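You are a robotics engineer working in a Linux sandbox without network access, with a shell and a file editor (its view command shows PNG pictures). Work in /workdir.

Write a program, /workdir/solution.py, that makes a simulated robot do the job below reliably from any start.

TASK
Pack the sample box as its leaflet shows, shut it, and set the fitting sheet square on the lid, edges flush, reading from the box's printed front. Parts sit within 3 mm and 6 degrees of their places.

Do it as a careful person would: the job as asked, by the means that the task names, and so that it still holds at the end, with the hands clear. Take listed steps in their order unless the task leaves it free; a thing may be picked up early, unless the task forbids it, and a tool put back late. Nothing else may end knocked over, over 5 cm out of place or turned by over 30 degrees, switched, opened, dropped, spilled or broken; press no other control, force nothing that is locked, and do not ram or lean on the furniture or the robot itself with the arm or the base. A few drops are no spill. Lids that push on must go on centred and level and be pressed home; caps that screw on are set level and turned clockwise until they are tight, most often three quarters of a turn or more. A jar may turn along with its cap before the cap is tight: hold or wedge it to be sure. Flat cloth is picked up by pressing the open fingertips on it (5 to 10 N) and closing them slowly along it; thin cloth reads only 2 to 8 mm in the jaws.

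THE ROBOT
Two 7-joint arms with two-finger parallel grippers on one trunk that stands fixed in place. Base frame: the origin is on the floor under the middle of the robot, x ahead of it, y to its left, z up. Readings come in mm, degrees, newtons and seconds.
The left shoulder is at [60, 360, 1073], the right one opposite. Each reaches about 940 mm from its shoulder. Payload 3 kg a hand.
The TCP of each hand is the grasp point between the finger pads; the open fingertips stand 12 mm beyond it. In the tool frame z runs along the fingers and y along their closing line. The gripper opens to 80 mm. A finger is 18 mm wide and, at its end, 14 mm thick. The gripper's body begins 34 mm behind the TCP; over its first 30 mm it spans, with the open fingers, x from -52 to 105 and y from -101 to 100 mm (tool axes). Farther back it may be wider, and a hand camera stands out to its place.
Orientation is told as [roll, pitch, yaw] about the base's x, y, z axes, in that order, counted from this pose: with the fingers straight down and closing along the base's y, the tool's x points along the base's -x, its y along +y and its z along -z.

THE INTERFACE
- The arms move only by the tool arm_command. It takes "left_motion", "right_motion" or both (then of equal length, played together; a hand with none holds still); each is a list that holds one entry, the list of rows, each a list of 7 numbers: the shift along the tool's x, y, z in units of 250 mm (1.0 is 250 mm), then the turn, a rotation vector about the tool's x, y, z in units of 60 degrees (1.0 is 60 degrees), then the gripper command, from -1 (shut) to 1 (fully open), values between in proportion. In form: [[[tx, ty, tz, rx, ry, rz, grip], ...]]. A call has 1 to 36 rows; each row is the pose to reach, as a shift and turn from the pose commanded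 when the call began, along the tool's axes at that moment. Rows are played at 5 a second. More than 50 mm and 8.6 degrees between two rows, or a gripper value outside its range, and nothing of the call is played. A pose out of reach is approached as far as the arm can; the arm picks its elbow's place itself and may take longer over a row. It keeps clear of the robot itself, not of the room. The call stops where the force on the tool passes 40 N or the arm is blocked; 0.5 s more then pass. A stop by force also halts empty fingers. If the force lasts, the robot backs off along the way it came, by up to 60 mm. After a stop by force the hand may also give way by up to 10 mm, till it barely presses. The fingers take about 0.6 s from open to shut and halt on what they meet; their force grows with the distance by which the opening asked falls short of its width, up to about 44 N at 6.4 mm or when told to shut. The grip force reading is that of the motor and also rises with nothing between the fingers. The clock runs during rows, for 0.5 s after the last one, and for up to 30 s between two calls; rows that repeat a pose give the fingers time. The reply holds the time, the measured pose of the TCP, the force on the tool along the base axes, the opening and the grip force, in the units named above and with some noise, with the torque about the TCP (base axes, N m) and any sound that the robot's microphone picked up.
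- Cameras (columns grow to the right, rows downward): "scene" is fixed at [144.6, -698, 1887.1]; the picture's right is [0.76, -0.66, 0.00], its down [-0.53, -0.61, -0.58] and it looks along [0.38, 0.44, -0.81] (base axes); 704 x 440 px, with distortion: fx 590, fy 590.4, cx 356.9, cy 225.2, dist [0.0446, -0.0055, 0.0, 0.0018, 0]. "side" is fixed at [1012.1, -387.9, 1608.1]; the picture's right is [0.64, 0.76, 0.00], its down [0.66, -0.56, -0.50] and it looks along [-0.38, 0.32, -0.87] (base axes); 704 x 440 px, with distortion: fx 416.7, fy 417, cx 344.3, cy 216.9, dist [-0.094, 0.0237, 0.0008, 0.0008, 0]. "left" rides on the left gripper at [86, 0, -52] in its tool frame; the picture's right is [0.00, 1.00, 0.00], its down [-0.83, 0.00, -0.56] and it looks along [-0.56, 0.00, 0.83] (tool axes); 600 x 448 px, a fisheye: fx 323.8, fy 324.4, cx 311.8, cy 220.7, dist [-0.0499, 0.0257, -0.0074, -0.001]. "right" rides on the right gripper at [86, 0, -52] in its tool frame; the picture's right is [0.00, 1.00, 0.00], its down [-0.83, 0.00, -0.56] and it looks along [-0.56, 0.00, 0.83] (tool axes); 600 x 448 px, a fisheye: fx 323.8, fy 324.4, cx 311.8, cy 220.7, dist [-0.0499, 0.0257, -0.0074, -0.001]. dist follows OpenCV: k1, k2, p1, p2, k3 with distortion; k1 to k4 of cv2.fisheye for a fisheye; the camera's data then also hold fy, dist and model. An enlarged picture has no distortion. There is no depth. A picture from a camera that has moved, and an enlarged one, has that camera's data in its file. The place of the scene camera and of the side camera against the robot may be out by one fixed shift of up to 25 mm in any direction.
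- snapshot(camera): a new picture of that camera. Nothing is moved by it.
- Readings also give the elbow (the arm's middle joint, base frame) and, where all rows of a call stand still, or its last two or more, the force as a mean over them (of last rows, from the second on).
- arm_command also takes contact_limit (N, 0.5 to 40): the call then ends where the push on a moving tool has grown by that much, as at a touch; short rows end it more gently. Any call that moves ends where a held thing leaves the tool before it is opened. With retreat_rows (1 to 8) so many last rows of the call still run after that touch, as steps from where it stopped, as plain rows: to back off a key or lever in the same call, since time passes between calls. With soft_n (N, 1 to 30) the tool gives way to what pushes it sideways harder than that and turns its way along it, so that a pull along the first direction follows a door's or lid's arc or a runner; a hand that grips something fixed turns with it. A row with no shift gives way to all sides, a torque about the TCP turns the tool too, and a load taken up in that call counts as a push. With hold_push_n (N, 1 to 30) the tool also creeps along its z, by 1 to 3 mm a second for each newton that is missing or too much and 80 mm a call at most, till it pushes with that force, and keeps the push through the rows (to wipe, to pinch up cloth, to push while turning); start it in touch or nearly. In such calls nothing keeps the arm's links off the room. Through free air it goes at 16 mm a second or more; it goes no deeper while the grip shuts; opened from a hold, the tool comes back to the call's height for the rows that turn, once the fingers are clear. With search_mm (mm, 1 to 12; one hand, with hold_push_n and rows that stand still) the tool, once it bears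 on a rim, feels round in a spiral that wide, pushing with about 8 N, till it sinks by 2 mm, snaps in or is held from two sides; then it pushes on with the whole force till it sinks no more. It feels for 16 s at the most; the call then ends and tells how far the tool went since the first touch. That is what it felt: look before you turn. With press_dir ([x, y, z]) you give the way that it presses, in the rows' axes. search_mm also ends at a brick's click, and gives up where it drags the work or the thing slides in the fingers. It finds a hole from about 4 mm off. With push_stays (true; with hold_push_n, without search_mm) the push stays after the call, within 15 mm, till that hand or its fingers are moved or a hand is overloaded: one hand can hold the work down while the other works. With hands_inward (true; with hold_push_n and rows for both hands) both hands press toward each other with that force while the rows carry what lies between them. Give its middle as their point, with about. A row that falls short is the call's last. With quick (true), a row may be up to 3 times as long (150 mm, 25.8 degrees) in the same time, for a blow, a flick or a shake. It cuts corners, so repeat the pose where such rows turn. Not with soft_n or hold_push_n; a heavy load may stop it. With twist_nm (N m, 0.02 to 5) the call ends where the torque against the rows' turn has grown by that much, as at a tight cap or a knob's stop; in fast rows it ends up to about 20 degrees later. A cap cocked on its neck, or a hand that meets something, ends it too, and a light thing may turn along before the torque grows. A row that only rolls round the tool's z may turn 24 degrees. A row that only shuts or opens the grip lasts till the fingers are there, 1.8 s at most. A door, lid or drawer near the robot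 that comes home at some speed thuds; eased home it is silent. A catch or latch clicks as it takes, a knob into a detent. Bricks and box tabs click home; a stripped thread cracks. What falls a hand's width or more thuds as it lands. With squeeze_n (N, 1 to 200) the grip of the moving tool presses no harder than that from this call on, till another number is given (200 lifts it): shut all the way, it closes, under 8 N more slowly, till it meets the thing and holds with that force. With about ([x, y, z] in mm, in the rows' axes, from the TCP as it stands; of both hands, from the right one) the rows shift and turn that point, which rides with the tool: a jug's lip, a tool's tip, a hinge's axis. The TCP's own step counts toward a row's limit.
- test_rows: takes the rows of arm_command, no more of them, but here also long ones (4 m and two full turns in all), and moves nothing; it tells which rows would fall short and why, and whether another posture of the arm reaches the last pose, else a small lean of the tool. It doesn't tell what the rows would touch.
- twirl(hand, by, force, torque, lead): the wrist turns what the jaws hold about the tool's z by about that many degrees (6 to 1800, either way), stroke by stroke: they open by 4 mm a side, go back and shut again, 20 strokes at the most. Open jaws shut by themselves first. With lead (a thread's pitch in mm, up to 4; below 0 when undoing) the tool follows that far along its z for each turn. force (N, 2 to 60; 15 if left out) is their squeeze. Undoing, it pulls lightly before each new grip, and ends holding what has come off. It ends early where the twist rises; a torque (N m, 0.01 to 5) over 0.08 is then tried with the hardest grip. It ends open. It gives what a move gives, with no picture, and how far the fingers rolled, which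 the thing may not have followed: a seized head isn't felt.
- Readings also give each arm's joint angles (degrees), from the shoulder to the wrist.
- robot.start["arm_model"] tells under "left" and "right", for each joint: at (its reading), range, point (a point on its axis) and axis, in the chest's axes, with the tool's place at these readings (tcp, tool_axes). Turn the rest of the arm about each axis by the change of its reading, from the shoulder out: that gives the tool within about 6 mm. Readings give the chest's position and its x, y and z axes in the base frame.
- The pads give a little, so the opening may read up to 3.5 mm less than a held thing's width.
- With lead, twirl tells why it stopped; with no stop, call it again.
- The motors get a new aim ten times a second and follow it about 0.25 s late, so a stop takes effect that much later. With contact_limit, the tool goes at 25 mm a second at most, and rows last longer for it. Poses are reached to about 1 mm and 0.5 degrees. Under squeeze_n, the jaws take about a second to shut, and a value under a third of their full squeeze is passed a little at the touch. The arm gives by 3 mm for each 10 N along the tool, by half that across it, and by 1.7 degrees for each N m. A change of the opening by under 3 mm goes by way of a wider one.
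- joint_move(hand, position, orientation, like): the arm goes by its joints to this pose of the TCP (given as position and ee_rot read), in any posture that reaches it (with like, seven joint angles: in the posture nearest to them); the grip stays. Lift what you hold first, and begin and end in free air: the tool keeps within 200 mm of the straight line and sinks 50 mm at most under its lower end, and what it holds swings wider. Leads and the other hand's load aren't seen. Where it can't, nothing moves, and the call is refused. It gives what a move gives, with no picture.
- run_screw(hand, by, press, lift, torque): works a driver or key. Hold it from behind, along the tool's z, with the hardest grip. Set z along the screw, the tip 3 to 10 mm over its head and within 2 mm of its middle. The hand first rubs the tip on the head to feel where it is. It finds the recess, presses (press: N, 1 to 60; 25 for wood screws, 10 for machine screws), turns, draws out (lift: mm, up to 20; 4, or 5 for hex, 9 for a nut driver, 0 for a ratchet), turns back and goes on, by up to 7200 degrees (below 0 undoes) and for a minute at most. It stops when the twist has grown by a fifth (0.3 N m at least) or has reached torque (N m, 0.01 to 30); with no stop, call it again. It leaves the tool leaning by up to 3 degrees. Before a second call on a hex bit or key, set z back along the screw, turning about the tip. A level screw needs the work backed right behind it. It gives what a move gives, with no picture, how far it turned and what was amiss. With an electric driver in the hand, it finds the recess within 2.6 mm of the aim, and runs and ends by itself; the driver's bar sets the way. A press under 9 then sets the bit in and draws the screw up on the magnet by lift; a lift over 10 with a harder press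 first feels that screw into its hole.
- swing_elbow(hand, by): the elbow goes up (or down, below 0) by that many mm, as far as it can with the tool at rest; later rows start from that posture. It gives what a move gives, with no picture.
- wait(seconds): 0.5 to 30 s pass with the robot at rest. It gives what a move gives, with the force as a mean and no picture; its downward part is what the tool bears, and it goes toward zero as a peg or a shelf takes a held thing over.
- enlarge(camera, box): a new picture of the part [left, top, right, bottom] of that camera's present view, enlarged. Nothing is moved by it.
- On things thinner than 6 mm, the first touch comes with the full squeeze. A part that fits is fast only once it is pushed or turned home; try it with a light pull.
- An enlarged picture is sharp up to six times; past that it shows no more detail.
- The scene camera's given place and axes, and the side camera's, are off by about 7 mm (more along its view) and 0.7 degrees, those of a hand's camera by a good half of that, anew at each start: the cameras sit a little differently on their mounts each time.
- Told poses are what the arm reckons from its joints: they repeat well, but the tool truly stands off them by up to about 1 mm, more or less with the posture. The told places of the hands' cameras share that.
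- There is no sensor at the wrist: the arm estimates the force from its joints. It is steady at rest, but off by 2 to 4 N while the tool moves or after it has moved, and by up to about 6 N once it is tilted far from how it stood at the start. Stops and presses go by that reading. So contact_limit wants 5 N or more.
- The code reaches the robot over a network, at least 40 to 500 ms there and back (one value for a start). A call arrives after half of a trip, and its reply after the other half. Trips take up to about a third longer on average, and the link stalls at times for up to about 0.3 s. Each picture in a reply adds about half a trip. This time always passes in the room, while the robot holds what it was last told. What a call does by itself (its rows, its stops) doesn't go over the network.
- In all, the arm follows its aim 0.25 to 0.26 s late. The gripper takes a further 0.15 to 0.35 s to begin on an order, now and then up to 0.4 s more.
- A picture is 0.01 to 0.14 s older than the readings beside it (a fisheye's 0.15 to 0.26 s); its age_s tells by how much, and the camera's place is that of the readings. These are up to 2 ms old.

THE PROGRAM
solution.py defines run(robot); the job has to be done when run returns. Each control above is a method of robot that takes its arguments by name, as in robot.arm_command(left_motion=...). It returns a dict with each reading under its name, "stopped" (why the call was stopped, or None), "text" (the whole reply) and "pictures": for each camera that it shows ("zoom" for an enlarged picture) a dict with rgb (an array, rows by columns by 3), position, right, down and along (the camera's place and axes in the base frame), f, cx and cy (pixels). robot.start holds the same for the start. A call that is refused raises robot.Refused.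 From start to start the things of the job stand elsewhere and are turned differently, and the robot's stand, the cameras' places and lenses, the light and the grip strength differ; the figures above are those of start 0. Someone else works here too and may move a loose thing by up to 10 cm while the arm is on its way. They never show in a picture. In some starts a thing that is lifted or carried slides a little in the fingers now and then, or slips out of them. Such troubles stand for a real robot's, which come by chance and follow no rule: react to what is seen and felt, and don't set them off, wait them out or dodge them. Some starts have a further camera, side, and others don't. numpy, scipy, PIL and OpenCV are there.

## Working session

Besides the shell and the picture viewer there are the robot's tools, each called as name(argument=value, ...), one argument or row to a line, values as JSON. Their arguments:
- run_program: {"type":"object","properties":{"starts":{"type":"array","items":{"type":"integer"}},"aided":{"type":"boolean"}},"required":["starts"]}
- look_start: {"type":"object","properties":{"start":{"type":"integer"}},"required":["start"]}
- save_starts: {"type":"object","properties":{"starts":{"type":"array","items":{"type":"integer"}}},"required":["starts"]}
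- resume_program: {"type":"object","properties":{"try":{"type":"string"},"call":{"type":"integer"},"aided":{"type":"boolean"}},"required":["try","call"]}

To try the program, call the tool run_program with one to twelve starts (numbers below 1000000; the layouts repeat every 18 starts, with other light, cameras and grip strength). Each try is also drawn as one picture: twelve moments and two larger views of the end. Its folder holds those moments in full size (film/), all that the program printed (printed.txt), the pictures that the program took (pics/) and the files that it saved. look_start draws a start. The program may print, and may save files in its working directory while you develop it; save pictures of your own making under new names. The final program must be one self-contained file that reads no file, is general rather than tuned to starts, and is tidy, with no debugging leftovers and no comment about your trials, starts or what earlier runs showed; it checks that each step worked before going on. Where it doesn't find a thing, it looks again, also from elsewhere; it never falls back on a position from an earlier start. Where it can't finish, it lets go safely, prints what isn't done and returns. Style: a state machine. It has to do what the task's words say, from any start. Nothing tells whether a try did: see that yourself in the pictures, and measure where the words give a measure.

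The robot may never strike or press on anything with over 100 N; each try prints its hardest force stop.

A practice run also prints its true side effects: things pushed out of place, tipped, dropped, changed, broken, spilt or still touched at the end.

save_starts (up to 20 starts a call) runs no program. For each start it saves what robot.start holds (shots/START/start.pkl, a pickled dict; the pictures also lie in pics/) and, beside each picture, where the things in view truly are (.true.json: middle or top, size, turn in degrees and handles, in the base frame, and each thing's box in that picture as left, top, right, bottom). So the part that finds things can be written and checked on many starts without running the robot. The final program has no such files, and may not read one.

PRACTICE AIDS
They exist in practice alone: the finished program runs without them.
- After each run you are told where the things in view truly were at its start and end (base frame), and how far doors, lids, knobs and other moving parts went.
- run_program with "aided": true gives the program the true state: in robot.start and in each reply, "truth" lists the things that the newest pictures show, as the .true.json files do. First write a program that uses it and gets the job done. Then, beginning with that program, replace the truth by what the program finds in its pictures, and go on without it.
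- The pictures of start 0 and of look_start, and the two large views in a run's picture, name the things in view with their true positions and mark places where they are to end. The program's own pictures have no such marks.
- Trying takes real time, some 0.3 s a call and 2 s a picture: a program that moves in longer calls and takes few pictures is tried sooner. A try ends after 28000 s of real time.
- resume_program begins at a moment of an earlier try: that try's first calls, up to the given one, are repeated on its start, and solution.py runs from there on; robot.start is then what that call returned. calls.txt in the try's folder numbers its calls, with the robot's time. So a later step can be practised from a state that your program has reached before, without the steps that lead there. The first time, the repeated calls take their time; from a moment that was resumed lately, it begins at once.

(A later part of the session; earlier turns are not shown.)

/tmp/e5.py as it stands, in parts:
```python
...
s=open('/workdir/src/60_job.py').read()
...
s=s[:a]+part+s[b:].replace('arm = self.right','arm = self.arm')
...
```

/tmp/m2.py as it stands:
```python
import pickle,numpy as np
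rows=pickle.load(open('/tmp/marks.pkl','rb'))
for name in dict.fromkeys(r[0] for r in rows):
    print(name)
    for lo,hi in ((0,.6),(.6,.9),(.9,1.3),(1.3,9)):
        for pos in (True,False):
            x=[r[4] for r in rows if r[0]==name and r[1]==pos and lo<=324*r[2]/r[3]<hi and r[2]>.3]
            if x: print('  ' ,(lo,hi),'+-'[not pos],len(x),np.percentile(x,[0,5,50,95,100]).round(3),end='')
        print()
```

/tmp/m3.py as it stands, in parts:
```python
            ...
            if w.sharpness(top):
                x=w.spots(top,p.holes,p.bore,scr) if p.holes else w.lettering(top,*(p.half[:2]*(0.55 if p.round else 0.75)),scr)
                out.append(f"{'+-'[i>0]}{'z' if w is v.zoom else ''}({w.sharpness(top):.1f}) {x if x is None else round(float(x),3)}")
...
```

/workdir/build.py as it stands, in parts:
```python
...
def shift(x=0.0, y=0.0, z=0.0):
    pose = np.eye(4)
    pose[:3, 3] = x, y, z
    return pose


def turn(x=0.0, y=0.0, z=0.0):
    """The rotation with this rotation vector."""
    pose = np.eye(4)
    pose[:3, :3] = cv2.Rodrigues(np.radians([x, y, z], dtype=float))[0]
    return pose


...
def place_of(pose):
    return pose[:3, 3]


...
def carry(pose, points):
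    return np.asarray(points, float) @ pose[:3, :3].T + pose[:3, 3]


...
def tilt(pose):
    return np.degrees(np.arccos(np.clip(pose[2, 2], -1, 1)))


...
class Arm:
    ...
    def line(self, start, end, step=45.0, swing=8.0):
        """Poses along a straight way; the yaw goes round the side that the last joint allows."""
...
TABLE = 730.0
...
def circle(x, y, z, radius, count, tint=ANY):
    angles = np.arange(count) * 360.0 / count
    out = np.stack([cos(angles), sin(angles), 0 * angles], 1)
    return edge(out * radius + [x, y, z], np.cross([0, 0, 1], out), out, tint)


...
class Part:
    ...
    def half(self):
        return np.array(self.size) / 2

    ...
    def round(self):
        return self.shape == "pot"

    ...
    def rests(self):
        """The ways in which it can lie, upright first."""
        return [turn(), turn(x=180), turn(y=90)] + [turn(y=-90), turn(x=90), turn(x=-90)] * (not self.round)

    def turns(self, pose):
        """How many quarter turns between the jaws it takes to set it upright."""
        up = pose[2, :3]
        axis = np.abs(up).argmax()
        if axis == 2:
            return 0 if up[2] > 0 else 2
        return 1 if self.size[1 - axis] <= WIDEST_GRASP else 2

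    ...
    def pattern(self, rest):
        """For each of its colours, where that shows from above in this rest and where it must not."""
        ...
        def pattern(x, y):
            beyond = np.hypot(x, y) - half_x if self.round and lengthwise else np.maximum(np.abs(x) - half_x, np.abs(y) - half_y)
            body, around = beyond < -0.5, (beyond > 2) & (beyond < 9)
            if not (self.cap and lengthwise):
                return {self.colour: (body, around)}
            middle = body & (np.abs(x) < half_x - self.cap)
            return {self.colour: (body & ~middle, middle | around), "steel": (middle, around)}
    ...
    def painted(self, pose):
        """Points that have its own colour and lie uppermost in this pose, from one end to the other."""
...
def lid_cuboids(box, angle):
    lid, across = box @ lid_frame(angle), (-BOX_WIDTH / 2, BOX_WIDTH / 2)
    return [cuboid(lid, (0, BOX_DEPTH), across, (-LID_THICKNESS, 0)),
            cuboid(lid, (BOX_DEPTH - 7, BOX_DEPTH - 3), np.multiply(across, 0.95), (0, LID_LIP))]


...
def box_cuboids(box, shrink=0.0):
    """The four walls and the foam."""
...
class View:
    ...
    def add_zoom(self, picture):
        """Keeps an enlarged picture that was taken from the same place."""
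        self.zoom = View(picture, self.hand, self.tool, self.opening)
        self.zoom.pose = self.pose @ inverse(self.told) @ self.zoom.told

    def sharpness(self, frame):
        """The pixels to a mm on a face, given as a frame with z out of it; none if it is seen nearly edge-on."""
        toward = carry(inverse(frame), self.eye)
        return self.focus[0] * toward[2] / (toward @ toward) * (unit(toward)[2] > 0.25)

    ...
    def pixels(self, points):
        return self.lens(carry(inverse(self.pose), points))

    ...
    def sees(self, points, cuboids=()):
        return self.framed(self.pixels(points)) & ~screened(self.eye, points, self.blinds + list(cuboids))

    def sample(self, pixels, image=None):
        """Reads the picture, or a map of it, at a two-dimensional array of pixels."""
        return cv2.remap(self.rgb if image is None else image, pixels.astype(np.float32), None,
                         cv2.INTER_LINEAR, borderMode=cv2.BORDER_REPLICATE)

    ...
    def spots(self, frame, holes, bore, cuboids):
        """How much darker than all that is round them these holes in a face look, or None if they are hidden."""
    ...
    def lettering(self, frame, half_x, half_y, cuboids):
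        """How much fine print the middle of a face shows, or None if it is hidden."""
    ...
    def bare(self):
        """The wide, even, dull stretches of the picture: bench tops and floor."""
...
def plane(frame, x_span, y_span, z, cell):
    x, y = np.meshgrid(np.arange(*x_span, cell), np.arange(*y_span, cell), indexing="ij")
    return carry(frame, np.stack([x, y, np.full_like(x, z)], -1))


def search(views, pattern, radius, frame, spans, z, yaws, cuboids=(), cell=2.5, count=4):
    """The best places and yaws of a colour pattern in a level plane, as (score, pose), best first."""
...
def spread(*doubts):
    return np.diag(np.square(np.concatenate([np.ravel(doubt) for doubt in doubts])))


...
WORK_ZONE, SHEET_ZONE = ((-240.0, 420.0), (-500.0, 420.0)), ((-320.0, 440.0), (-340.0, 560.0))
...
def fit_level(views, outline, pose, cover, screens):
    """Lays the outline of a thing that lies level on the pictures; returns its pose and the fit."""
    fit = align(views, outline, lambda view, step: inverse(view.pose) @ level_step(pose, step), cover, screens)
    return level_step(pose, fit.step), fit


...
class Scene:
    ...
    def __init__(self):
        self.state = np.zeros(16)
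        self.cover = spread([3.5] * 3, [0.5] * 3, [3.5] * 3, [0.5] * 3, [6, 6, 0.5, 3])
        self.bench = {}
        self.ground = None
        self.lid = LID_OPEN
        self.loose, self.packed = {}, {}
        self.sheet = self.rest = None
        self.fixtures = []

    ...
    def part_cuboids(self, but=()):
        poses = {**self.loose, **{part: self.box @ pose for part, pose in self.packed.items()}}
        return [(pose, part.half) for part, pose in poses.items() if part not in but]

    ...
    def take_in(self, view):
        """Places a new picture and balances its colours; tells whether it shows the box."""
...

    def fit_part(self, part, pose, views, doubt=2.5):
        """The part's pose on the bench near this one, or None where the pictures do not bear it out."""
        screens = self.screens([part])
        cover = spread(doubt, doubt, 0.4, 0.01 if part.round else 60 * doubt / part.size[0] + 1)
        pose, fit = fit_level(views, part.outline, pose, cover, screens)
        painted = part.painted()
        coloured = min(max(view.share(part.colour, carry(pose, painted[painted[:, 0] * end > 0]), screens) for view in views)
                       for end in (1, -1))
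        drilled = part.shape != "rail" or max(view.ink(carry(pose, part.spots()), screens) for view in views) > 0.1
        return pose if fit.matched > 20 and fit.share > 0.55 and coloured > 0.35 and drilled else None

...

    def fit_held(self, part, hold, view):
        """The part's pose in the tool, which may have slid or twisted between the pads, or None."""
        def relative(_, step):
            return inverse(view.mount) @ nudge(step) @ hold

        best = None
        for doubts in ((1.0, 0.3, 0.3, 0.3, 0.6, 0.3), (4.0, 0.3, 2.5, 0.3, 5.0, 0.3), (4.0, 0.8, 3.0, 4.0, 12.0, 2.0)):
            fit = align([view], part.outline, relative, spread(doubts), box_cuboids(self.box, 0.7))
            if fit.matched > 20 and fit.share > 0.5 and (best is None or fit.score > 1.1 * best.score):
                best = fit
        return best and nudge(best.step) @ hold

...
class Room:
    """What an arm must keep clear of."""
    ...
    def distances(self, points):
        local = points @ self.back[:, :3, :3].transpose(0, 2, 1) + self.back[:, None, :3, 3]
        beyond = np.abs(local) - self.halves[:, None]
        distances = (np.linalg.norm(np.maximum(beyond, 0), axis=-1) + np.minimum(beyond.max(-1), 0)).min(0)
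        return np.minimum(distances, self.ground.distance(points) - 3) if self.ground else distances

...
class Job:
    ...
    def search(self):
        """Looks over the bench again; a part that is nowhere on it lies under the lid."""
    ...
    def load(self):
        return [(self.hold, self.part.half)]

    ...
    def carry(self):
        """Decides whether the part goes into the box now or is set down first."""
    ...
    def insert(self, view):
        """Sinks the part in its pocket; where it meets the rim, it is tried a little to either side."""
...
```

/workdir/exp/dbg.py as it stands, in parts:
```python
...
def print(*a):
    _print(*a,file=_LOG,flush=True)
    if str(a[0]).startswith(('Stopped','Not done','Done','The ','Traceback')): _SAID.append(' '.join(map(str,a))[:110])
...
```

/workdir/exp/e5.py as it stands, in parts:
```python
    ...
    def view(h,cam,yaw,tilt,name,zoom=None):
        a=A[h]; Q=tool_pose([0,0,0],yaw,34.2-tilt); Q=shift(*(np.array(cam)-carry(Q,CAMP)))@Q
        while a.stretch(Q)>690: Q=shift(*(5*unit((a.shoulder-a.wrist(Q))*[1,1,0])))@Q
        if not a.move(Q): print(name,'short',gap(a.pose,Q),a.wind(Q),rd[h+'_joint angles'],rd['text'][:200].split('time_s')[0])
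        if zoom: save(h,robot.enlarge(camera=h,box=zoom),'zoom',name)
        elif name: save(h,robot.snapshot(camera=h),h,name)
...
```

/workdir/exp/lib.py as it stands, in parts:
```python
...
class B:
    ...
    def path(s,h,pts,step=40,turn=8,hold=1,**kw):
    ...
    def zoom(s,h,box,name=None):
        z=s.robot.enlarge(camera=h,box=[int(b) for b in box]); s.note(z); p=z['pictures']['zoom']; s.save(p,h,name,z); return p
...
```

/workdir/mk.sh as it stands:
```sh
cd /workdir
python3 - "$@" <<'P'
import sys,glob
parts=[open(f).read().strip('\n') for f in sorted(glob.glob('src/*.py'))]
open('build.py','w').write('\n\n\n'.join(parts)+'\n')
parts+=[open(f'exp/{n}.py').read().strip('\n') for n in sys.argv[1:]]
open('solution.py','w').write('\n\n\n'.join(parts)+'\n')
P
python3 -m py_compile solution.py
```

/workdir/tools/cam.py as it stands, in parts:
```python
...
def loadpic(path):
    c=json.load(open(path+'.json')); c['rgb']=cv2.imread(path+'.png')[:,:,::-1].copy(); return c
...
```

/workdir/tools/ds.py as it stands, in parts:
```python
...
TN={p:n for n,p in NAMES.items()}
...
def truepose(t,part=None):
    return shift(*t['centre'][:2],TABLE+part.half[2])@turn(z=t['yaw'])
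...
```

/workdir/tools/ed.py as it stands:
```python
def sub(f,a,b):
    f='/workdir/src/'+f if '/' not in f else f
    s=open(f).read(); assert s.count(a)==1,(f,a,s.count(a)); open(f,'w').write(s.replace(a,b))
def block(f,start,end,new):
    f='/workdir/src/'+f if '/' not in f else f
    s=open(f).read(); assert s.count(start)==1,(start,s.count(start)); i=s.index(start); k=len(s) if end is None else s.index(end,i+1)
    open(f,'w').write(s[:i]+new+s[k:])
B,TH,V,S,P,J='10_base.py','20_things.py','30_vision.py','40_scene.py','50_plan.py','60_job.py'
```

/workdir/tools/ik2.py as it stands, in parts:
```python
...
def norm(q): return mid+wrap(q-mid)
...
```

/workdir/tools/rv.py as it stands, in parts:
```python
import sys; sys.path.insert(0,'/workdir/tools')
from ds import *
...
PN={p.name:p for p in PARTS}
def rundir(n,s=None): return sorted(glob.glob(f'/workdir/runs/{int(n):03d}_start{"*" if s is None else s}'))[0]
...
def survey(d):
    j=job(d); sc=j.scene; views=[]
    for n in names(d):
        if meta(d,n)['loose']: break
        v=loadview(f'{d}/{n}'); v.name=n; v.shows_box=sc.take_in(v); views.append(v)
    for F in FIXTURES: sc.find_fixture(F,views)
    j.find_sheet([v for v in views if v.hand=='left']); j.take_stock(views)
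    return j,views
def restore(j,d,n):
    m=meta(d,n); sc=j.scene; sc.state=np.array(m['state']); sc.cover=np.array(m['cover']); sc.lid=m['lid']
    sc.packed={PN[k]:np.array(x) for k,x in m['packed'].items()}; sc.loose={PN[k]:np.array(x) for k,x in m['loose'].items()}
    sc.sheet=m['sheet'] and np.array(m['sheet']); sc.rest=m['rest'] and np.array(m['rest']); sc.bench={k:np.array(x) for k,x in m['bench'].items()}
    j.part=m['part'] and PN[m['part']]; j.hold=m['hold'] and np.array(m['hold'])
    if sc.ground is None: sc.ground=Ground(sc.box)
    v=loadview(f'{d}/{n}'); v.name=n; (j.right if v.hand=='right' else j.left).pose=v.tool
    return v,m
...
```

```bash
cd /workdir; cat > /tmp/e4.py <<'E'
import sys; sys.path.insert(0,'/workdir/tools')
from ed import *
sub(S,'''        self.loose, self.packed = {}, {}
''','''        self.loose, self.doubtful, self.packed = {}, {}, {}
''')
sub(S,'''        poses = {**self.loose, **{part''','''        poses = {**self.loose, **self.doubtful, **{part''')
block(S,'    def fit_part(self','    def fit_held(self','''    def marked(self, part, pose, views):
        """Whether the holes or the print on the part's top show where this pose has them; None if no picture can tell."""
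        top, screens = pose @ shift(z=part.half[2]), self.screens([part])
        views = [view.zoom or view for view in views]
        if part.holes:
            least, found = 0.15, [view.spots(top, part.holes, part.bore, screens) for view in views
                                  if view.sharpness(top) * part.bore > 3.2]
        else:
            least, found = 0.028, [view.lettering(top, *part.half[:2] * (0.55 if part.round else 0.75), screens) for view in views
                                   if view.sharpness(top) > 1.8]
        return max((bool(value > least) for value in found if value is not None), default=None)

    def sight(self, part, pose, views, doubt=2.5, spin=None):
        """Lays the part's outline on the pictures near this pose; returns the share that fits and the pose, or None."""
        screens = self.screens([part])
        spin = 0.01 if part.round and abs(pose[2, 2]) > 0.9 else spin or 60 * doubt / part.size[0] + 1
        pose, fit = fit_level(views, part.outline, pose, spread(doubt, doubt, 0.4, spin), screens)
        coloured = min(max(view.share(part.colour, end, screens) for view in views) for end in np.array_split(part.painted(pose), 2))
        return (fit.share, pose) if fit.matched > 20 and fit.share > (0.55 if coloured > 0.35 else 0.7) else None

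    def sightings(self, part, views, frame, zone, rests):
        """The ways in which the part fits the pictures somewhere in a level zone."""
        found, others = [], Room(self.screens([part]))
        screens = box_cuboids(self.box) + lid_cuboids(self.box, self.lid) + self.fixtures
        for rest in rests:
            length, width, height = np.abs(rest[:3, :3]) @ part.size
            tumbled = part.turns(rest) > 0
            yaws = [0] if part.round and not tumbled else np.arange(0, 180, 300 / length + 2)
            spins = range(0, 180, 30) if tumbled and length < 1.4 * width else [0]
            for score, top in search(views, part.pattern(rest), max(length, width) / 2 + 16, frame, zone, height, yaws, screens):
                middle = top @ shift(z=-height / 2)
                if score > 0.25 and others.distances(place_of(middle)[None])[0] > 6:
                    fits = [self.sight(part, middle @ turn(z=spin) @ rest, views, *(4.0, 10.0) * (len(spins) > 1)) for spin in spins]
                    if any(fits):
                        found.append(max(filter(None, fits), key=lambda fit: fit[0]))
        return found

    def likeliest(self, part, sightings, views):
        """The pose that the outline and the marks on the part's top bear out best, and whether those were seen; or None."""
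        options = []
        for (share, pose), flip in product(sightings, part.rests[:2]):
            marked = self.marked(part, pose @ flip, views)
            if marked is not False:
                options.append((share + 0.3 * bool(marked) + 0.1 * (not part.turns(pose @ flip)), pose @ flip, marked))
        return max(options, key=lambda option: option[0])[1:] if options else (None, None)

    def find_part(self, part, views, tumbled=False):
        """Looks for the part all over the bench. One that does not stand upright remains doubtful."""
        pose, _ = self.likeliest(part, self.sightings(part, views, self.box, WORK_ZONE, part.rests[::2 if tumbled else 6]), views)
        if pose is not None:
            (self.doubtful if part.turns(pose) else self.loose)[part] = pose
        return pose is not None

    def review(self, view):
        """Checks on the loose parts that lie in plain view."""
        for part, pose in list(self.loose.items()):
            if np.linalg.norm(place_of(pose) - view.eye) < 330 and view.sees(part.painted(pose), self.screens([part])).mean() > 0.7:
                seen = self.sight(part, pose, [view])
                if seen:
                    self.loose[part] = seen[1]
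                else:
                    self.doubt(part)

    def doubt(self, part):
        self.doubtful[part] = self.loose.pop(part)

''')
E
python3 /tmp/e4.py; sh mk.sh; cat > tools/t_rest.py <<'E'
import sys; sys.path.insert(0,'/workdir/tools')
from rv import *
d=rundir(29); j,_=survey(d); sc=j.scene; Z=sorted(glob.glob(d+'/pics/*zoom.json')); k=0; R=json.load(open(d+'/rests.json'))
for g in range(0,len(R),4):
    views=[]; line=[]
    for r in R[g:g+4]:
        n=r['view']; v,m=restore(j,d,n); p=PN[r['part']]; sc.take_in(v)
        if os.path.exists(f'{d}/z{n}.png'): v.add_zoom(loadpic(Z[k][:-5])); k+=1
        t=[t for t in m['truth'] if t['name']==TN[p]][0]; true=np.array(r['pose']); true[:3,3]=t['centre']
        if abs(tilt(true)-t['tilt'])>20: true=truepose(t,p)
        for q in list(sc.loose):
            u=[u for u in m['truth'] if u['name']==TN[q]]
            if u and q is not p and np.linalg.norm(place_of(sc.loose[q])-u[0]['centre'])>5: sc.loose[q]=truepose(u[0],q)
        views.append(v); t0=time.time()
        for vs in ([v],views)[len(views)==1:]:
            S=sc.sightings(p,vs,shift(*t['centre'][:2],TABLE)@shift(30,-20),((-120,120),(-120,120)),p.rests[::2]); pose,mk=sc.likeliest(p,S,vs)
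            line.append('none' if pose is None else f"{np.linalg.norm(place_of(pose)-t['centre']):.0f}/{np.degrees(np.arccos(np.clip(pose[:3,2]@true[:3,2],-1,1))):.0f}{ {True:'M',None:'?'}[mk] }")
        line[-1]+=' |'
    print(n,p.name,t['tilt'],*line,[round(s[0],2) for s in S],round(time.time()-t0,1))
E
python3 tools/t_rest.py
```

```text
v053 medium block 90 1/180? | 0/179? 0/180? | 1/0? none | 1/180? none | [np.float64(0.72)] 2.5
v083 medium block 90 0/180? | 0/180? 0/180? | 1/180? 1/180? | 1/180? 1/180? | [np.float64(0.76)] 2.0
v112 medium block 180 14/90? | 1/0? 1/0? | 0/0? 1/0? | 1/0? 1/0? | [np.float64(0.62)] 2.8
v146 medium block 0 1/0M | 1/0M 1/0M | 1/0M 1/0M | 1/0M 1/0M | [np.float64(0.92)] 2.5
v219 white pot 90 1/0? | 1/1? 1/1? | 1/2M 1/1M | 1/0? 1/0M | [np.float64(0.88)] 2.0
v248 white pot 180 1/0? | 2/180? 2/90? | 3/90M 2/90M | none 2/0? | [np.float64(0.75)] 1.6
v280 white pot 90 1/2? | 1/2? 1/2? | 0/1M 1/1M | 0/0? 1/0M | [np.float64(0.88)] 2.8
v317 white pot 90 0/1M | 1/2? 1/1M | 1/0? 1/0M | 1/0? 1/1M | [np.float64(0.92)] 2.6
v371 orange pack 0 1/0M | 1/0? 1/0M | 1/0M 1/0M | 0/0? 1/0M | [np.float64(0.99), np.float64(0.55)] 3.5
v402 orange pack 0 1/0M | 1/0? 1/0M | 0/0M 1/0M | 1/0? 1/0M | [np.float64(0.99), np.float64(0.56)] 4.5
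v432 orange pack 0 1/0M | 1/0? 1/0M | 1/0M 1/0M | 1/0? 1/0M | [np.float64(0.97)] 5.7
v461 orange pack 90 1/0? | 1/0? 1/0? | 1/0M 1/0M | 0/0? 1/0M | [np.float64(0.98), np.float64(0.98)] 5.5
v511 rail 0 1/0M | 1/0M 1/0M | 0/0M 1/0M | 1/0M 1/0M | [np.float64(0.87)] 6.9
v543 rail 0 1/0M | 1/0M 1/0M | 1/0M 1/0M | 1/0M 1/0M | [np.float64(0.87)] 6.5
v572 rail 0 2/0M | 1/0M 1/0M | 1/0M 1/0M | 1/0M 1/0M | [np.float64(0.81)] 6.6
v601 rail 0 0/0M | 1/0M 1/0M | 0/0M 1/0M | 0/0M 1/0M | [np.float64(0.88)] 6.6
```

```bash
cd /workdir; cat > /tmp/e5.py <<'E'
import sys; sys.path.insert(0,'/workdir/tools')
from ed import *
block(V,'    def spots(self','    def bare(self','''    def spots(self, frame, holes, bore, cuboids):
        """How much darker than all that is round them these holes in a face look, or None if they are hidden."""
        rings = np.array([np.r_[[(*hole, 0)], circle(*hole, 0, 1.1 * bore, 10)[:, 0]] for hole in holes])
        rings = rings[self.sees(carry(frame, rings), cuboids).all(1)]
        if not len(rings):
            return None
        shades = np.array([self.sample(self.pixels(carry(frame @ shift(x, y), rings))).sum(-1) + 10
                           for x, y in product((-1.2, 0, 1.2), repeat=2)])
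        return np.median(1 - shades[..., 0] / shades[..., 1:].min(-1), 1).max()

    def lettering(self, frame, half_x, half_y, light, cuboids):
        """How clearly the middle of a face shows fine strokes of light or of dark print, or None if it is hidden."""
        points = plane(frame, (-half_x, half_x), (-half_y, half_y), 0.0, 0.25)
        seen = self.sees(points, cuboids)
        if seen.mean() < 0.7:
            return None
        face = cv2.GaussianBlur(self.sample(self.pixels(points)), (0, 0), 1.0)
        strokes = cv2.morphologyEx(face, cv2.MORPH_TOPHAT if light else cv2.MORPH_BLACKHAT, np.ones((9, 9)))
        return np.percentile(strokes.max(-1)[seen], 85) / np.median(face.max(-1) + 10)

''')
block(S,'    def marked(self','    def review(self','''    def marked(self, part, pose, view):
        """Whether the holes or the print on the part's top show where this pose has them; None if the picture cannot tell."""
        view, top, screens = view.zoom or view, pose @ shift(z=part.half[2]), self.screens([part])
        if view.sharpness(top) < (3.2 / part.bore if part.holes else 1.8):
            return None
        if part.holes:
            clearness = view.spots(top, part.holes, part.bore, screens)
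        else:
            clearness = view.lettering(top, *part.half[:2] * (0.55 if part.round else 0.75), not part.round, screens)
        return None if clearness is None else bool(clearness > (0.17 if part.holes else 0.07))

    def sight(self, part, pose, views, doubt=2.5, spin=None):
        """Lays the part's outline on the pictures near this pose; returns the share that fits and the pose, or None."""
        screens = self.screens([part])
        spin = 0.01 if part.round and abs(pose[2, 2]) > 0.9 else spin or 60 * doubt / part.size[0] + 1
        pose, fit = fit_level(views, part.outline, pose, spread(doubt, doubt, 0.4, spin), screens)
        coloured = min(max(view.share(part.colour, end, screens) for view in views) for end in np.array_split(part.painted(pose), 2))
        return (fit.share, pose) if fit.matched > 20 and fit.share > (0.55 if coloured > 0.35 else 0.7) else None

    def sightings(self, part, views, frame, zone, rests):
        """The poses in which the part fits the pictures somewhere in a level zone, the best first."""
        found, others = [], Room(self.screens([part]))
        screens = box_cuboids(self.box) + lid_cuboids(self.box, self.lid) + self.fixtures
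        for rest in rests:
            length, width, height = np.abs(rest[:3, :3]) @ part.size
            tumbled = part.turns(rest) > 0
            yaws = [0] if part.round and not tumbled else np.arange(0, 180, 300 / length + 2)
            spins, doubts = (range(0, 180, 30), (4.0, 10.0)) if tumbled and length < 1.4 * width else ([0], (3.0,))
            for score, top in search(views, part.pattern(rest), max(length, width) / 2 + 16, frame, zone, height, yaws, screens):
                middle = top @ shift(z=-height / 2)
                if score > 0.25 and others.distances(place_of(middle)[None])[0] > 6:
                    fits = filter(None, (self.sight(part, middle @ turn(z=spin) @ rest, views, *doubts) for spin in spins))
                    found += sorted(fits, key=lambda fit: fit[0])[-1:]
        return [pose for _, pose in sorted(found, key=lambda fit: -fit[0])]

    def weigh(self, part, pose, views):
        """How well the pictures bear this pose out, whether the marks on the part's top were seen, and the pose as last seen."""
        shares, marks = [], []
        for view in views:
            share, pose = self.sight(part, pose, [view], 2.0) or (0.0, pose)
            shares.append(max(share, 0.4))
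            marks.append(self.marked(part, pose, view) if share else None)
        return np.mean(shares) + (0.3 if any(marks) else -1.0 * (False in marks)), any(marks), pose

    def find_part(self, part, views):
        """Looks for the part standing upright anywhere on the bench."""
        for pose in self.sightings(part, views, self.box, WORK_ZONE, part.rests[:1]):
            marks = [self.marked(part, pose, view) for view in views]
            if any(marks) or False not in marks:
                self.loose[part] = pose
                return True
        return False

''')
E
python3 /tmp/e5.py; sh mk.sh; sed -i 's/\*(p.half\[:2\]\*(0.55 if p.round else 0.75)),scr)/*(p.half[:2]*(0.55 if p.round else 0.75)),not p.round,scr)/' /tmp/m3.py tools/mk_marks.py; python3 /tmp/m3.py | grep -v rail; python3 tools/mk_marks.py; sed -i 's/(1.3,9)/(1.3,1.8),(1.8,9)/' /tmp/m2.py; python3 /tmp/m2.py | grep -v "(0, 0.6)"
```

```text
v045 medium block 90 0.93 [ 0.1  0.  -0.1] +(0.7) 0.39 +z(3.3) 0.638 -(1.4) -0.843 -z(6.2) -0.728
v050 medium block 90 0.91 [-0.2 -0.3  0. ] -(0.8) -0.044 -z(3.4) -0.015 -(1.4) -0.168 -z(6.2) -0.07
v075 medium block 90 0.81 [-0.2 -0.2 -0. ] -(1.4) -0.772 -z(6.2) -0.786
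v080 medium block 90 0.88 [ 0.2 -0.8 -0.2] -(1.4) -0.13 -z(6.2) -0.178
v104 medium block 180 0.82 [-0.6  0.5  0.1] -(1.5) -0.022 -z(6.6) -0.025 -(0.4) -0.135 -z(2.0) -0.009
v109 medium block 180 0.84 [ 0.1 -0.   0.1] -(1.3) -0.014 -z(5.6) -0.005 -(0.7) -0.082 -z(2.9) -0.018
v138 medium block 0 0.47 [-2.9 -3.3  0.1] -(1.6) -0.017 -z(7.0) -0.024
v143 medium block 0 0.39 [-3.1 -2.6  0.1] +(0.7) -0.085 +z(3.2) -0.029 -(1.2) -0.137 -z(5.2) -0.276
v211 white pot 90 0.96 [-0.8  0.1 -0.3] -(0.6) 0.008 -z(2.7) 0.007
v216 white pot 90 0.75 [ 0.1 -0.5 -0.1] +(0.6) 0.038 +z(2.8) 0.255
v240 white pot 180 0.83 [-0.1 -0.3 -0.1] -(1.4) 0.004 -z(6.1) 0.004
v245 white pot 180 0.91 [ 0.4 -0.  -0.1] -(1.4) 0.004 -z(6.2) 0.004
v272 white pot 90 0.96 [-0.8  0.4 -0.3] -(0.7) 0.006 -z(3.1) 0.007
v277 white pot 90 0.75 [ 0.6 -0.6 -0.1] +(0.7) 0.027 +z(3.2) 0.231
v309 white pot 90 0.82 [-0.3  0.  -0. ] +(0.8) 0.032 +z(3.5) 0.252
v314 white pot 90 0.99 [ 0.6 -0.7 -0.3] -(0.8) 0.009 -z(3.5) 0.008
v363 orange pack 0 0.99 [-0.6  0.2 -0.1] +(1.4) 0.035 +z(6.2) 0.201 -(0.9) 0.01 -z(4.0) 0.009
v368 orange pack 0 0.99 [ 0.6 -0.9 -0.2] +(1.4) 0.045 +z(6.2) 0.256 -(0.9) 0.01 -z(3.9) 0.008
v394 orange pack 0 1.0 [-0.4  0.9 -0.1] +(1.4) 0.034 +z(6.2) 0.2 -(0.9) 0.011 -z(3.9) 0.009
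v399 orange pack 0 0.99 [ 0.6 -0.3 -0.2] +(1.4) 0.043 +z(6.2) 0.254 -(0.9) 0.009 -z(4.0) 0.008
v424 orange pack 0 0.98 [-0.9  0.5 -0.2] +(1.4) 0.051 +z(6.3) 0.247 -(0.9) 0.012 -z(4.1) 0.009
v429 orange pack 0 0.97 [-1.   0.4 -0.1] +(1.5) 0.053 +z(6.6) 0.243
v453 orange pack 90 0.97 [-0.7  0.4 -0.2] -(0.5) 0.006 -z(2.1) 0.006 -(0.7) 0.008 -z(3.0) 0.008
v458 orange pack 90 0.98 [ 0.2 -0.8 -0.2] +(0.5) 0.011 +z(2.2) 0.089 -(0.7) 0.007 -z(3.0) 0.007
large block
   (0.6, 0.9) + 26 [0.29  0.433 0.533 0.647 0.656]   (0.6, 0.9) - 18 [-0.364 -0.348 -0.193  0.009  0.029]
   (0.9, 1.3) + 31 [0.41  0.494 0.61  0.669 0.682]   (0.9, 1.3) - 28 [-0.804 -0.689 -0.182  0.077  0.201]
   (1.3, 1.8) + 21 [0.573 0.579 0.634 0.709 0.783]   (1.3, 1.8) - 14 [-0.48  -0.412 -0.217  0.015  0.048]
   (1.8, 9) + 25 [0.595 0.602 0.663 0.724 0.727]
small block
   (0.6, 0.9) + 6 [0.095 0.107 0.176 0.42  0.448]   (0.6, 0.9) - 3 [-0.042 -0.041 -0.034  0.003  0.008]
   (0.9, 1.3) + 23 [0.149 0.231 0.316 0.572 0.588]   (0.9, 1.3) - 12 [-0.057 -0.055 -0.027  0.005  0.007]
   (1.3, 1.8) + 18 [0.469 0.513 0.628 0.744 0.776]   (1.3, 1.8) - 6 [-0.033 -0.03  -0.018 -0.01  -0.009]
   (1.8, 9) + 14 [0.568 0.584 0.685 0.733 0.734]   (1.8, 9) - 1 [-0.02 -0.02 -0.02 -0.02 -0.02]
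white pot
   (0.6, 0.9) + 17 [0.009 0.012 0.022 0.045 0.045]   (0.6, 0.9) - 3 [0.006 0.006 0.008 0.009 0.009]
   (0.9, 1.3) + 31 [0.012 0.015 0.029 0.116 0.141]
   (1.3, 1.8) + 12 [0.072 0.079 0.107 0.126 0.127]   (1.3, 1.8) - 4 [0.004 0.004 0.004 0.005 0.005]
   (1.8, 9) + 18 [0.064 0.094 0.13  0.238 0.24 ]
orange pack
   (0.6, 0.9) + 40 [0.009 0.01  0.022 0.034 0.04 ]   (0.6, 0.9) - 21 [0.005 0.005 0.01  0.018 0.019]
   (0.9, 1.3) + 52 [0.01  0.011 0.025 0.04  0.047]   (0.9, 1.3) - 55 [0.004 0.005 0.007 0.016 0.022]
   (1.3, 1.8) + 31 [0.033 0.036 0.053 0.079 0.087]   (1.3, 1.8) - 12 [0.006 0.006 0.008 0.018 0.027]
   (1.8, 9) + 30 [0.031 0.055 0.115 0.168 0.193]   (1.8, 9) - 2 [0.008 0.008 0.008 0.008 0.008]
yellow pot
   (0.6, 0.9) + 28 [0.003 0.009 0.012 0.019 0.02 ]
   (0.9, 1.3) + 34 [0.005 0.006 0.012 0.033 0.035]
   (1.3, 1.8) + 12 [0.028 0.028 0.034 0.052 0.06 ]
   (1.8, 9) + 18 [0.033 0.038 0.055 0.127 0.142]
medium block
   (0.6, 0.9) + 21 [0.217 0.218 0.288 0.523 0.538]   (0.6, 0.9) - 4 [-0.086 -0.083 -0.056 -0.021 -0.017]
   (0.9, 1.3) + 18 [0.258 0.374 0.578 0.635 0.644]   (0.9, 1.3) - 20 [-0.11  -0.096 -0.042 -0.012  0.052]
   (1.3, 1.8) + 18 [0.581 0.585 0.609 0.727 0.728]   (1.3, 1.8) - 11 [-0.846 -0.809 -0.219 -0.059 -0.05 ]
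   (1.8, 9) + 22 [0.642 0.644 0.675 0.736 0.775]   (1.8, 9) - 2 [-0.033 -0.032 -0.018 -0.005 -0.004]
rail
   (0.6, 0.9) + 4 [0.714 0.724 0.792 0.821 0.824]   (0.6, 0.9) - 1 [-0.147 -0.147 -0.147 -0.147 -0.147]

   (1.3, 1.8) + 11 [0.792 0.806 0.89  0.906 0.907]
   (1.8, 9) + 6 [0.799 0.799 0.85  0.906 0.914]
```

```bash
cd /workdir; wc -l src/*; cat mk.sh; cat src/10_base.py
```

```text
   298 src/10_base.py
   338 src/20_things.py
   277 src/30_vision.py
   316 src/40_scene.py
   312 src/50_plan.py
   585 src/60_job.py
  2126 total
cd /workdir
python3 - "$@" <<'P'
import sys,glob
parts=[open(f).read().strip('\n') for f in sorted(glob.glob('src/*.py'))]
open('build.py','w').write('\n\n\n'.join(parts)+'\n')
parts+=[open(f'exp/{n}.py').read().strip('\n') for n in sys.argv[1:]]
open('solution.py','w').write('\n\n\n'.join(parts)+'\n')
P
python3 -m py_compile solution.py
"""Pack the sample box as its leaflet shows, shut it and square the fitting sheet on its lid.

Lengths are in mm and angles in degrees. Poses are 4 x 4 matrices. The box's frame lies on the
table under the middle of the box, with x toward the hinge and y to the left of someone who faces
the printed front.
"""
from collections import Counter
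from dataclasses import dataclass
from functools import lru_cache
from itertools import product

import cv2
import numpy as np
from scipy import ndimage
from scipy.linalg import block_diag
from scipy.spatial.transform import Rotation

HANDS = ("right", "left")
UP = np.array([0.0, 0.0, 1.0])


class Trouble(Exception):
    """A step that cannot be finished."""


# ---------------------------------------------------------------- geometry

def shift(x=0.0, y=0.0, z=0.0):
    pose = np.eye(4)
    pose[:3, 3] = x, y, z
    return pose


def turn(x=0.0, y=0.0, z=0.0):
    """The rotation with this rotation vector."""
    pose = np.eye(4)
    pose[:3, :3] = cv2.Rodrigues(np.radians([x, y, z], dtype=float))[0]
    return pose


def inverse(pose):
    back = np.eye(4)
    back[:3, :3] = pose[:3, :3].T
    back[:3, 3] = -pose[:3, :3].T @ pose[:3, 3]
    return back


def place_of(pose):
    return pose[:3, 3]


def turn_of(pose):
    only = pose.copy()
    only[:3, 3] = 0
    return only


def rotvec(pose):
    return Rotation.from_matrix(pose[:3, :3]).as_rotvec(degrees=True)


def carry(pose, points):
    return np.asarray(points, float) @ pose[:3, :3].T + pose[:3, 3]


def nudge(step):
    """The small motion with these three shifts and three turns."""
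    return shift(*step[:3]) @ turn(*step[3:6])


def gap(a, b):
    """The distance and the angle between two poses."""
    between = inverse(a) @ b
    return np.linalg.norm(place_of(between)), np.linalg.norm(rotvec(between))


def heading(pose):
    return np.degrees(np.arctan2(pose[1, 0], pose[0, 0]))


def tilt(pose):
    return np.degrees(np.arccos(np.clip(pose[2, 2], -1, 1)))


def levelled(pose):
    return shift(*place_of(pose)) @ turn(z=heading(pose))


def wrap(angle, period=360.0):
    return (angle + period / 2) % period - period / 2


def unit(vectors):
    return vectors / np.maximum(np.linalg.norm(vectors, axis=-1, keepdims=True), 1e-9)


def sin(angle):
    return np.sin(np.radians(angle))


def cos(angle):
    return np.cos(np.radians(angle))


def cuboid(pose, x, y, z):
    """A cuboid, as its middle's pose and its half sizes, from its spans in the given frame."""
    spans = np.array([x, y, z], float)
    return pose @ shift(*spans.mean(1)), np.abs(spans[:, 1] - spans[:, 0]) / 2


def screened(eye, points, cuboids):
    """Which points have one of the cuboids between them and the eye."""
    rays = points.reshape(-1, 3) - eye
    ways, hidden = unit(rays), np.zeros(len(rays), bool)
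    for pose, half in cuboids:
        toward = place_of(pose) - eye
        tangent = toward @ toward - half @ half
        near = ways @ toward > (np.sqrt(tangent) if tangent > 0 else -np.inf)
        start, way = -toward @ pose[:3, :3], rays[near] @ pose[:3, :3] + 1e-9
        low, high = (-half - start) / way, (half - start) / way
        enter, leave = np.minimum(low, high).max(1), np.maximum(low, high).min(1)
        hidden[near] |= (enter < leave) & (enter < 1) & (leave > 0)
    return hidden.reshape(points.shape[:-1])


# ---------------------------------------------------------------- the arms

FINGERS_DOWN = np.diag([-1.0, 1.0, -1.0, 1.0])
TIP, FINGER_WIDTH = 12.0, 18.0
FULL_OPENING, WIDEST_GRASP = 80.0, 66.0
WRIST_BACK, WRIST_ASIDE = 207.0, 88.0
EASY_REACH, LONGEST_REACH = 690.0, 715.0
ROWS_A_CALL = 36


def tool_pose(place, yaw=0.0, pitch=0.0, roll=0.0):
    """The tool pointing down, pitched about its closing line, rolled, and yawed."""
    return shift(*place) @ turn(z=yaw) @ turn(x=roll) @ turn(y=pitch) @ FINGERS_DOWN


def yaw_of(pose):
    """How far the tool is turned about the upright, whichever way it leans."""
    return np.degrees(np.arctan2(-pose[1, 0] - pose[0, 1], pose[1, 1] - pose[0, 0]))


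def yaw_and_lean(pose):
    """Splits the tool's turn into a yaw and the lean that is left in the yawed frame."""
    yaw = yaw_of(pose)
    return yaw, rotvec(turn(z=-yaw) @ pose @ FINGERS_DOWN)


class Arm:
    """One arm: its readings, its reach and its moves."""

    def __init__(self, robot, name):
        self.robot, self.name = robot, name
        self.side = 1 if name == "left" else -1
        self.read(robot.start)
        self.jaws = self.opening
        self.shoulder = np.add(robot.start["chest position"], robot.start["arm_model"][name]["point"][0])
        self.mount = inverse(self.pose) @ camera_pose(robot.start["pictures"][name])

    def read(self, reply):
        pose = shift(*reply[self.name + "_position"])
        pose[:3, :3] = Rotation.from_euler("xyz", reply[self.name + "_ee_rot"], degrees=True).as_matrix()
        self.pose = pose @ FINGERS_DOWN
        self.opening, self.elbow = reply[self.name + "_gripper_width"], np.array(reply[self.name + "_elbow"])
        self.stopped = reply.get("stopped")

    def picture(self):
        picture = self.robot.snapshot(camera=self.name)["pictures"][self.name]
        self.pose = camera_pose(picture) @ inverse(self.mount)
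        return View(picture, self.name, self.pose, self.opening)

    def wrist(self, pose):
        """Where the wrist's middle lies when it faces the shoulder."""
        axis = pose[:3, 2]
        hub = place_of(pose) - WRIST_BACK * axis
        inward = self.shoulder - hub
        return hub + WRIST_ASIDE * unit(inward - axis * (inward @ axis))

    def stretch(self, pose):
        return np.linalg.norm(self.wrist(pose) - self.shoulder)

    def middle_yaw(self, pose):
        """The tool's yaw at this place with the last joint in the middle of its range."""
        out = self.wrist(pose) - self.shoulder
        return np.degrees(np.arctan2(out[1], out[0])) - 45 * self.side

    def wind(self, pose):
        """About how far the last joint stands from the middle of its range."""
        return wrap(yaw_of(pose) - self.middle_yaw(pose))

    def bend(self, pose):
        """How far to the left of the arm's own bearing a level hand points."""
        out, ahead = place_of(pose) - WRIST_BACK * pose[:3, 2] - self.shoulder, pose[:3, 2]
        return np.degrees(np.arctan2(np.cross(out, ahead)[2], out[:2] @ ahead[:2]))

    def reaches(self, pose, wind=145.0):
        return self.stretch(pose) < LONGEST_REACH and abs(self.wind(pose)) < wind

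    def drawn_in(self, pose, *like):
        """The pose, brought toward the shoulder until it is in easy reach, or no farther off than those like it."""
        limit = max([EASY_REACH] + [self.stretch(other) for other in like])
        while self.stretch(pose) > limit + 0.1:
            pose = shift(*(self.stretch(pose) - limit) * unit(self.shoulder - self.wrist(pose)) * [1, 1, 0]) @ pose
        return pose

    def viewpoint(self, eye, yaw, slant):
        """The tool's pose with its camera at this place, or as near as the arm gets, looking down at this slant."""
        pose = tool_pose((0, 0, 0), yaw, tilt(self.mount) - slant)
        return self.drawn_in(shift(*(eye - carry(pose, place_of(self.mount)))) @ pose)

    def line(self, start, end, step=45.0, swing=8.0):
        """Poses along a straight way; the yaw goes round the side that the last joint allows."""
        yaws = [self.middle_yaw(pose) + self.wind(pose) for pose in (start, end)]
        leans = [yaw_and_lean(pose)[1] for pose in (start, end)]
        if abs(wrap(yaws[1] - yaws[0])) < 25 or np.linalg.norm(leans, axis=1).max() > 58:
            yaws[1] = yaws[0] + wrap(yaws[1] - yaws[0])
        angle = np.hypot(yaws[1] - yaws[0], 1.3 * np.linalg.norm(leans[1] - leans[0]))
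        count = int(max(gap(start, end)[0] / step, angle / swing)) + 1

        def between(share):
            place, yaw, lean = (first + (last - first) * share for first, last in ((place_of(start), place_of(end)), yaws, leans))
            pose = shift(*place) @ turn(z=yaw) @ turn(*lean) @ FINGERS_DOWN
            return self.drawn_in(pose, start, end) if angle > 25 else pose
        return [between(share) for share in np.arange(1, count + 1) / count]

    def way(self, stops, step=45.0, swing=8.0, dwell=0):
        """Poses through all the stops, resting at each corner for so many rows."""
        poses, last = [], self.pose
        for stop in stops:
            poses += poses[-1:] * dwell + self.line(last, stop, step, swing)
            last = stop
        return poses

    def rows(self, poses, jaws):
        back = inverse(self.pose)
        return [[*(place_of(back @ pose) / 250).tolist(), *(rotvec(back @ pose) / 60).tolist(),
                 float(np.clip(width / 40 - 1, -1, 1))] for pose, width in zip(poses, jaws)]

    def command(self, rows, **options):
        self.read(self.robot.arm_command(**{self.name + "_motion": [rows]}, **options))
        return not self.stopped

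    def play(self, poses, jaws=None, **options):
        """Runs through the poses; tells whether the tool got to the last one."""
        steps = list(zip(poses, np.broadcast_to(self.jaws if jaws is None else jaws, len(poses))))
        steps.append(steps[-1])
        while steps:
            batch = []
            while steps and len(batch) < ROWS_A_CALL:
                pose, self.jaws = steps[0]
                way = self.line(batch[-1][0] if batch else self.pose, pose, 49.0, 8.4)
                batch.append(steps.pop(0) if len(way) == 1 else (way[0], self.jaws))
            if not self.command(self.rows(*zip(*batch)), **options) or gap(self.pose, batch[-1][0])[0] > 150:
                return False
        distance, angle = gap(self.pose, poses[-1])
        return distance < 6 and angle < 3

    def move(self, *stops, jaws=None, step=45.0, swing=7.5, **options):
        return self.play(self.way(stops, step, swing, dwell=1), jaws, **options)

    def settle(self, pose, within=0.3, angle=0.15):
        """Takes up what a move has left over."""
        for _ in range(3):
            distance, off = gap(self.pose, pose)
            if distance < within and off < angle or not self.move(pose):
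                return

    def grip(self, width, **options):
        self.jaws = width
        return self.command([[0.0] * 6 + [float(np.clip(width / 40 - 1, -1, 1))]] * 2, **options)

    def can_follow(self, stops):
        """Asks the robot whether the arm can go through these poses from where it is."""
        poses = self.way(stops, 400.0, 40.0)[:ROWS_A_CALL]
        try:
            reply = self.robot.test_rows(**{self.name + "_motion": [self.rows(poses, [self.jaws] * len(poses))]})
        except self.robot.Refused:
            return False
        return "fall short" not in reply["text"]

    def take_posture(self, pose, joints):
        """Goes to a pose in free air, in the posture nearest to these joint angles."""
        orientation = Rotation.from_matrix((pose @ FINGERS_DOWN)[:3, :3]).as_euler("xyz", degrees=True)
        try:
            self.read(self.robot.joint_move(hand=self.name, position=place_of(pose).tolist(), orientation=orientation.tolist(), like=joints))
        except self.robot.Refused:
            self.move(pose)

    def raise_elbow(self):
        """Brings the elbow back over the line from the shoulder to the wrist, where the plans expect it."""
        if abs(unit(np.cross(UP, self.wrist(self.pose) - self.shoulder)) @ (self.elbow - self.shoulder)) > 70:
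            self.read(self.robot.swing_elbow(hand=self.name, by=300))

    def rest(self, seconds=0.5):
        self.read(self.robot.wait(seconds=seconds))
```

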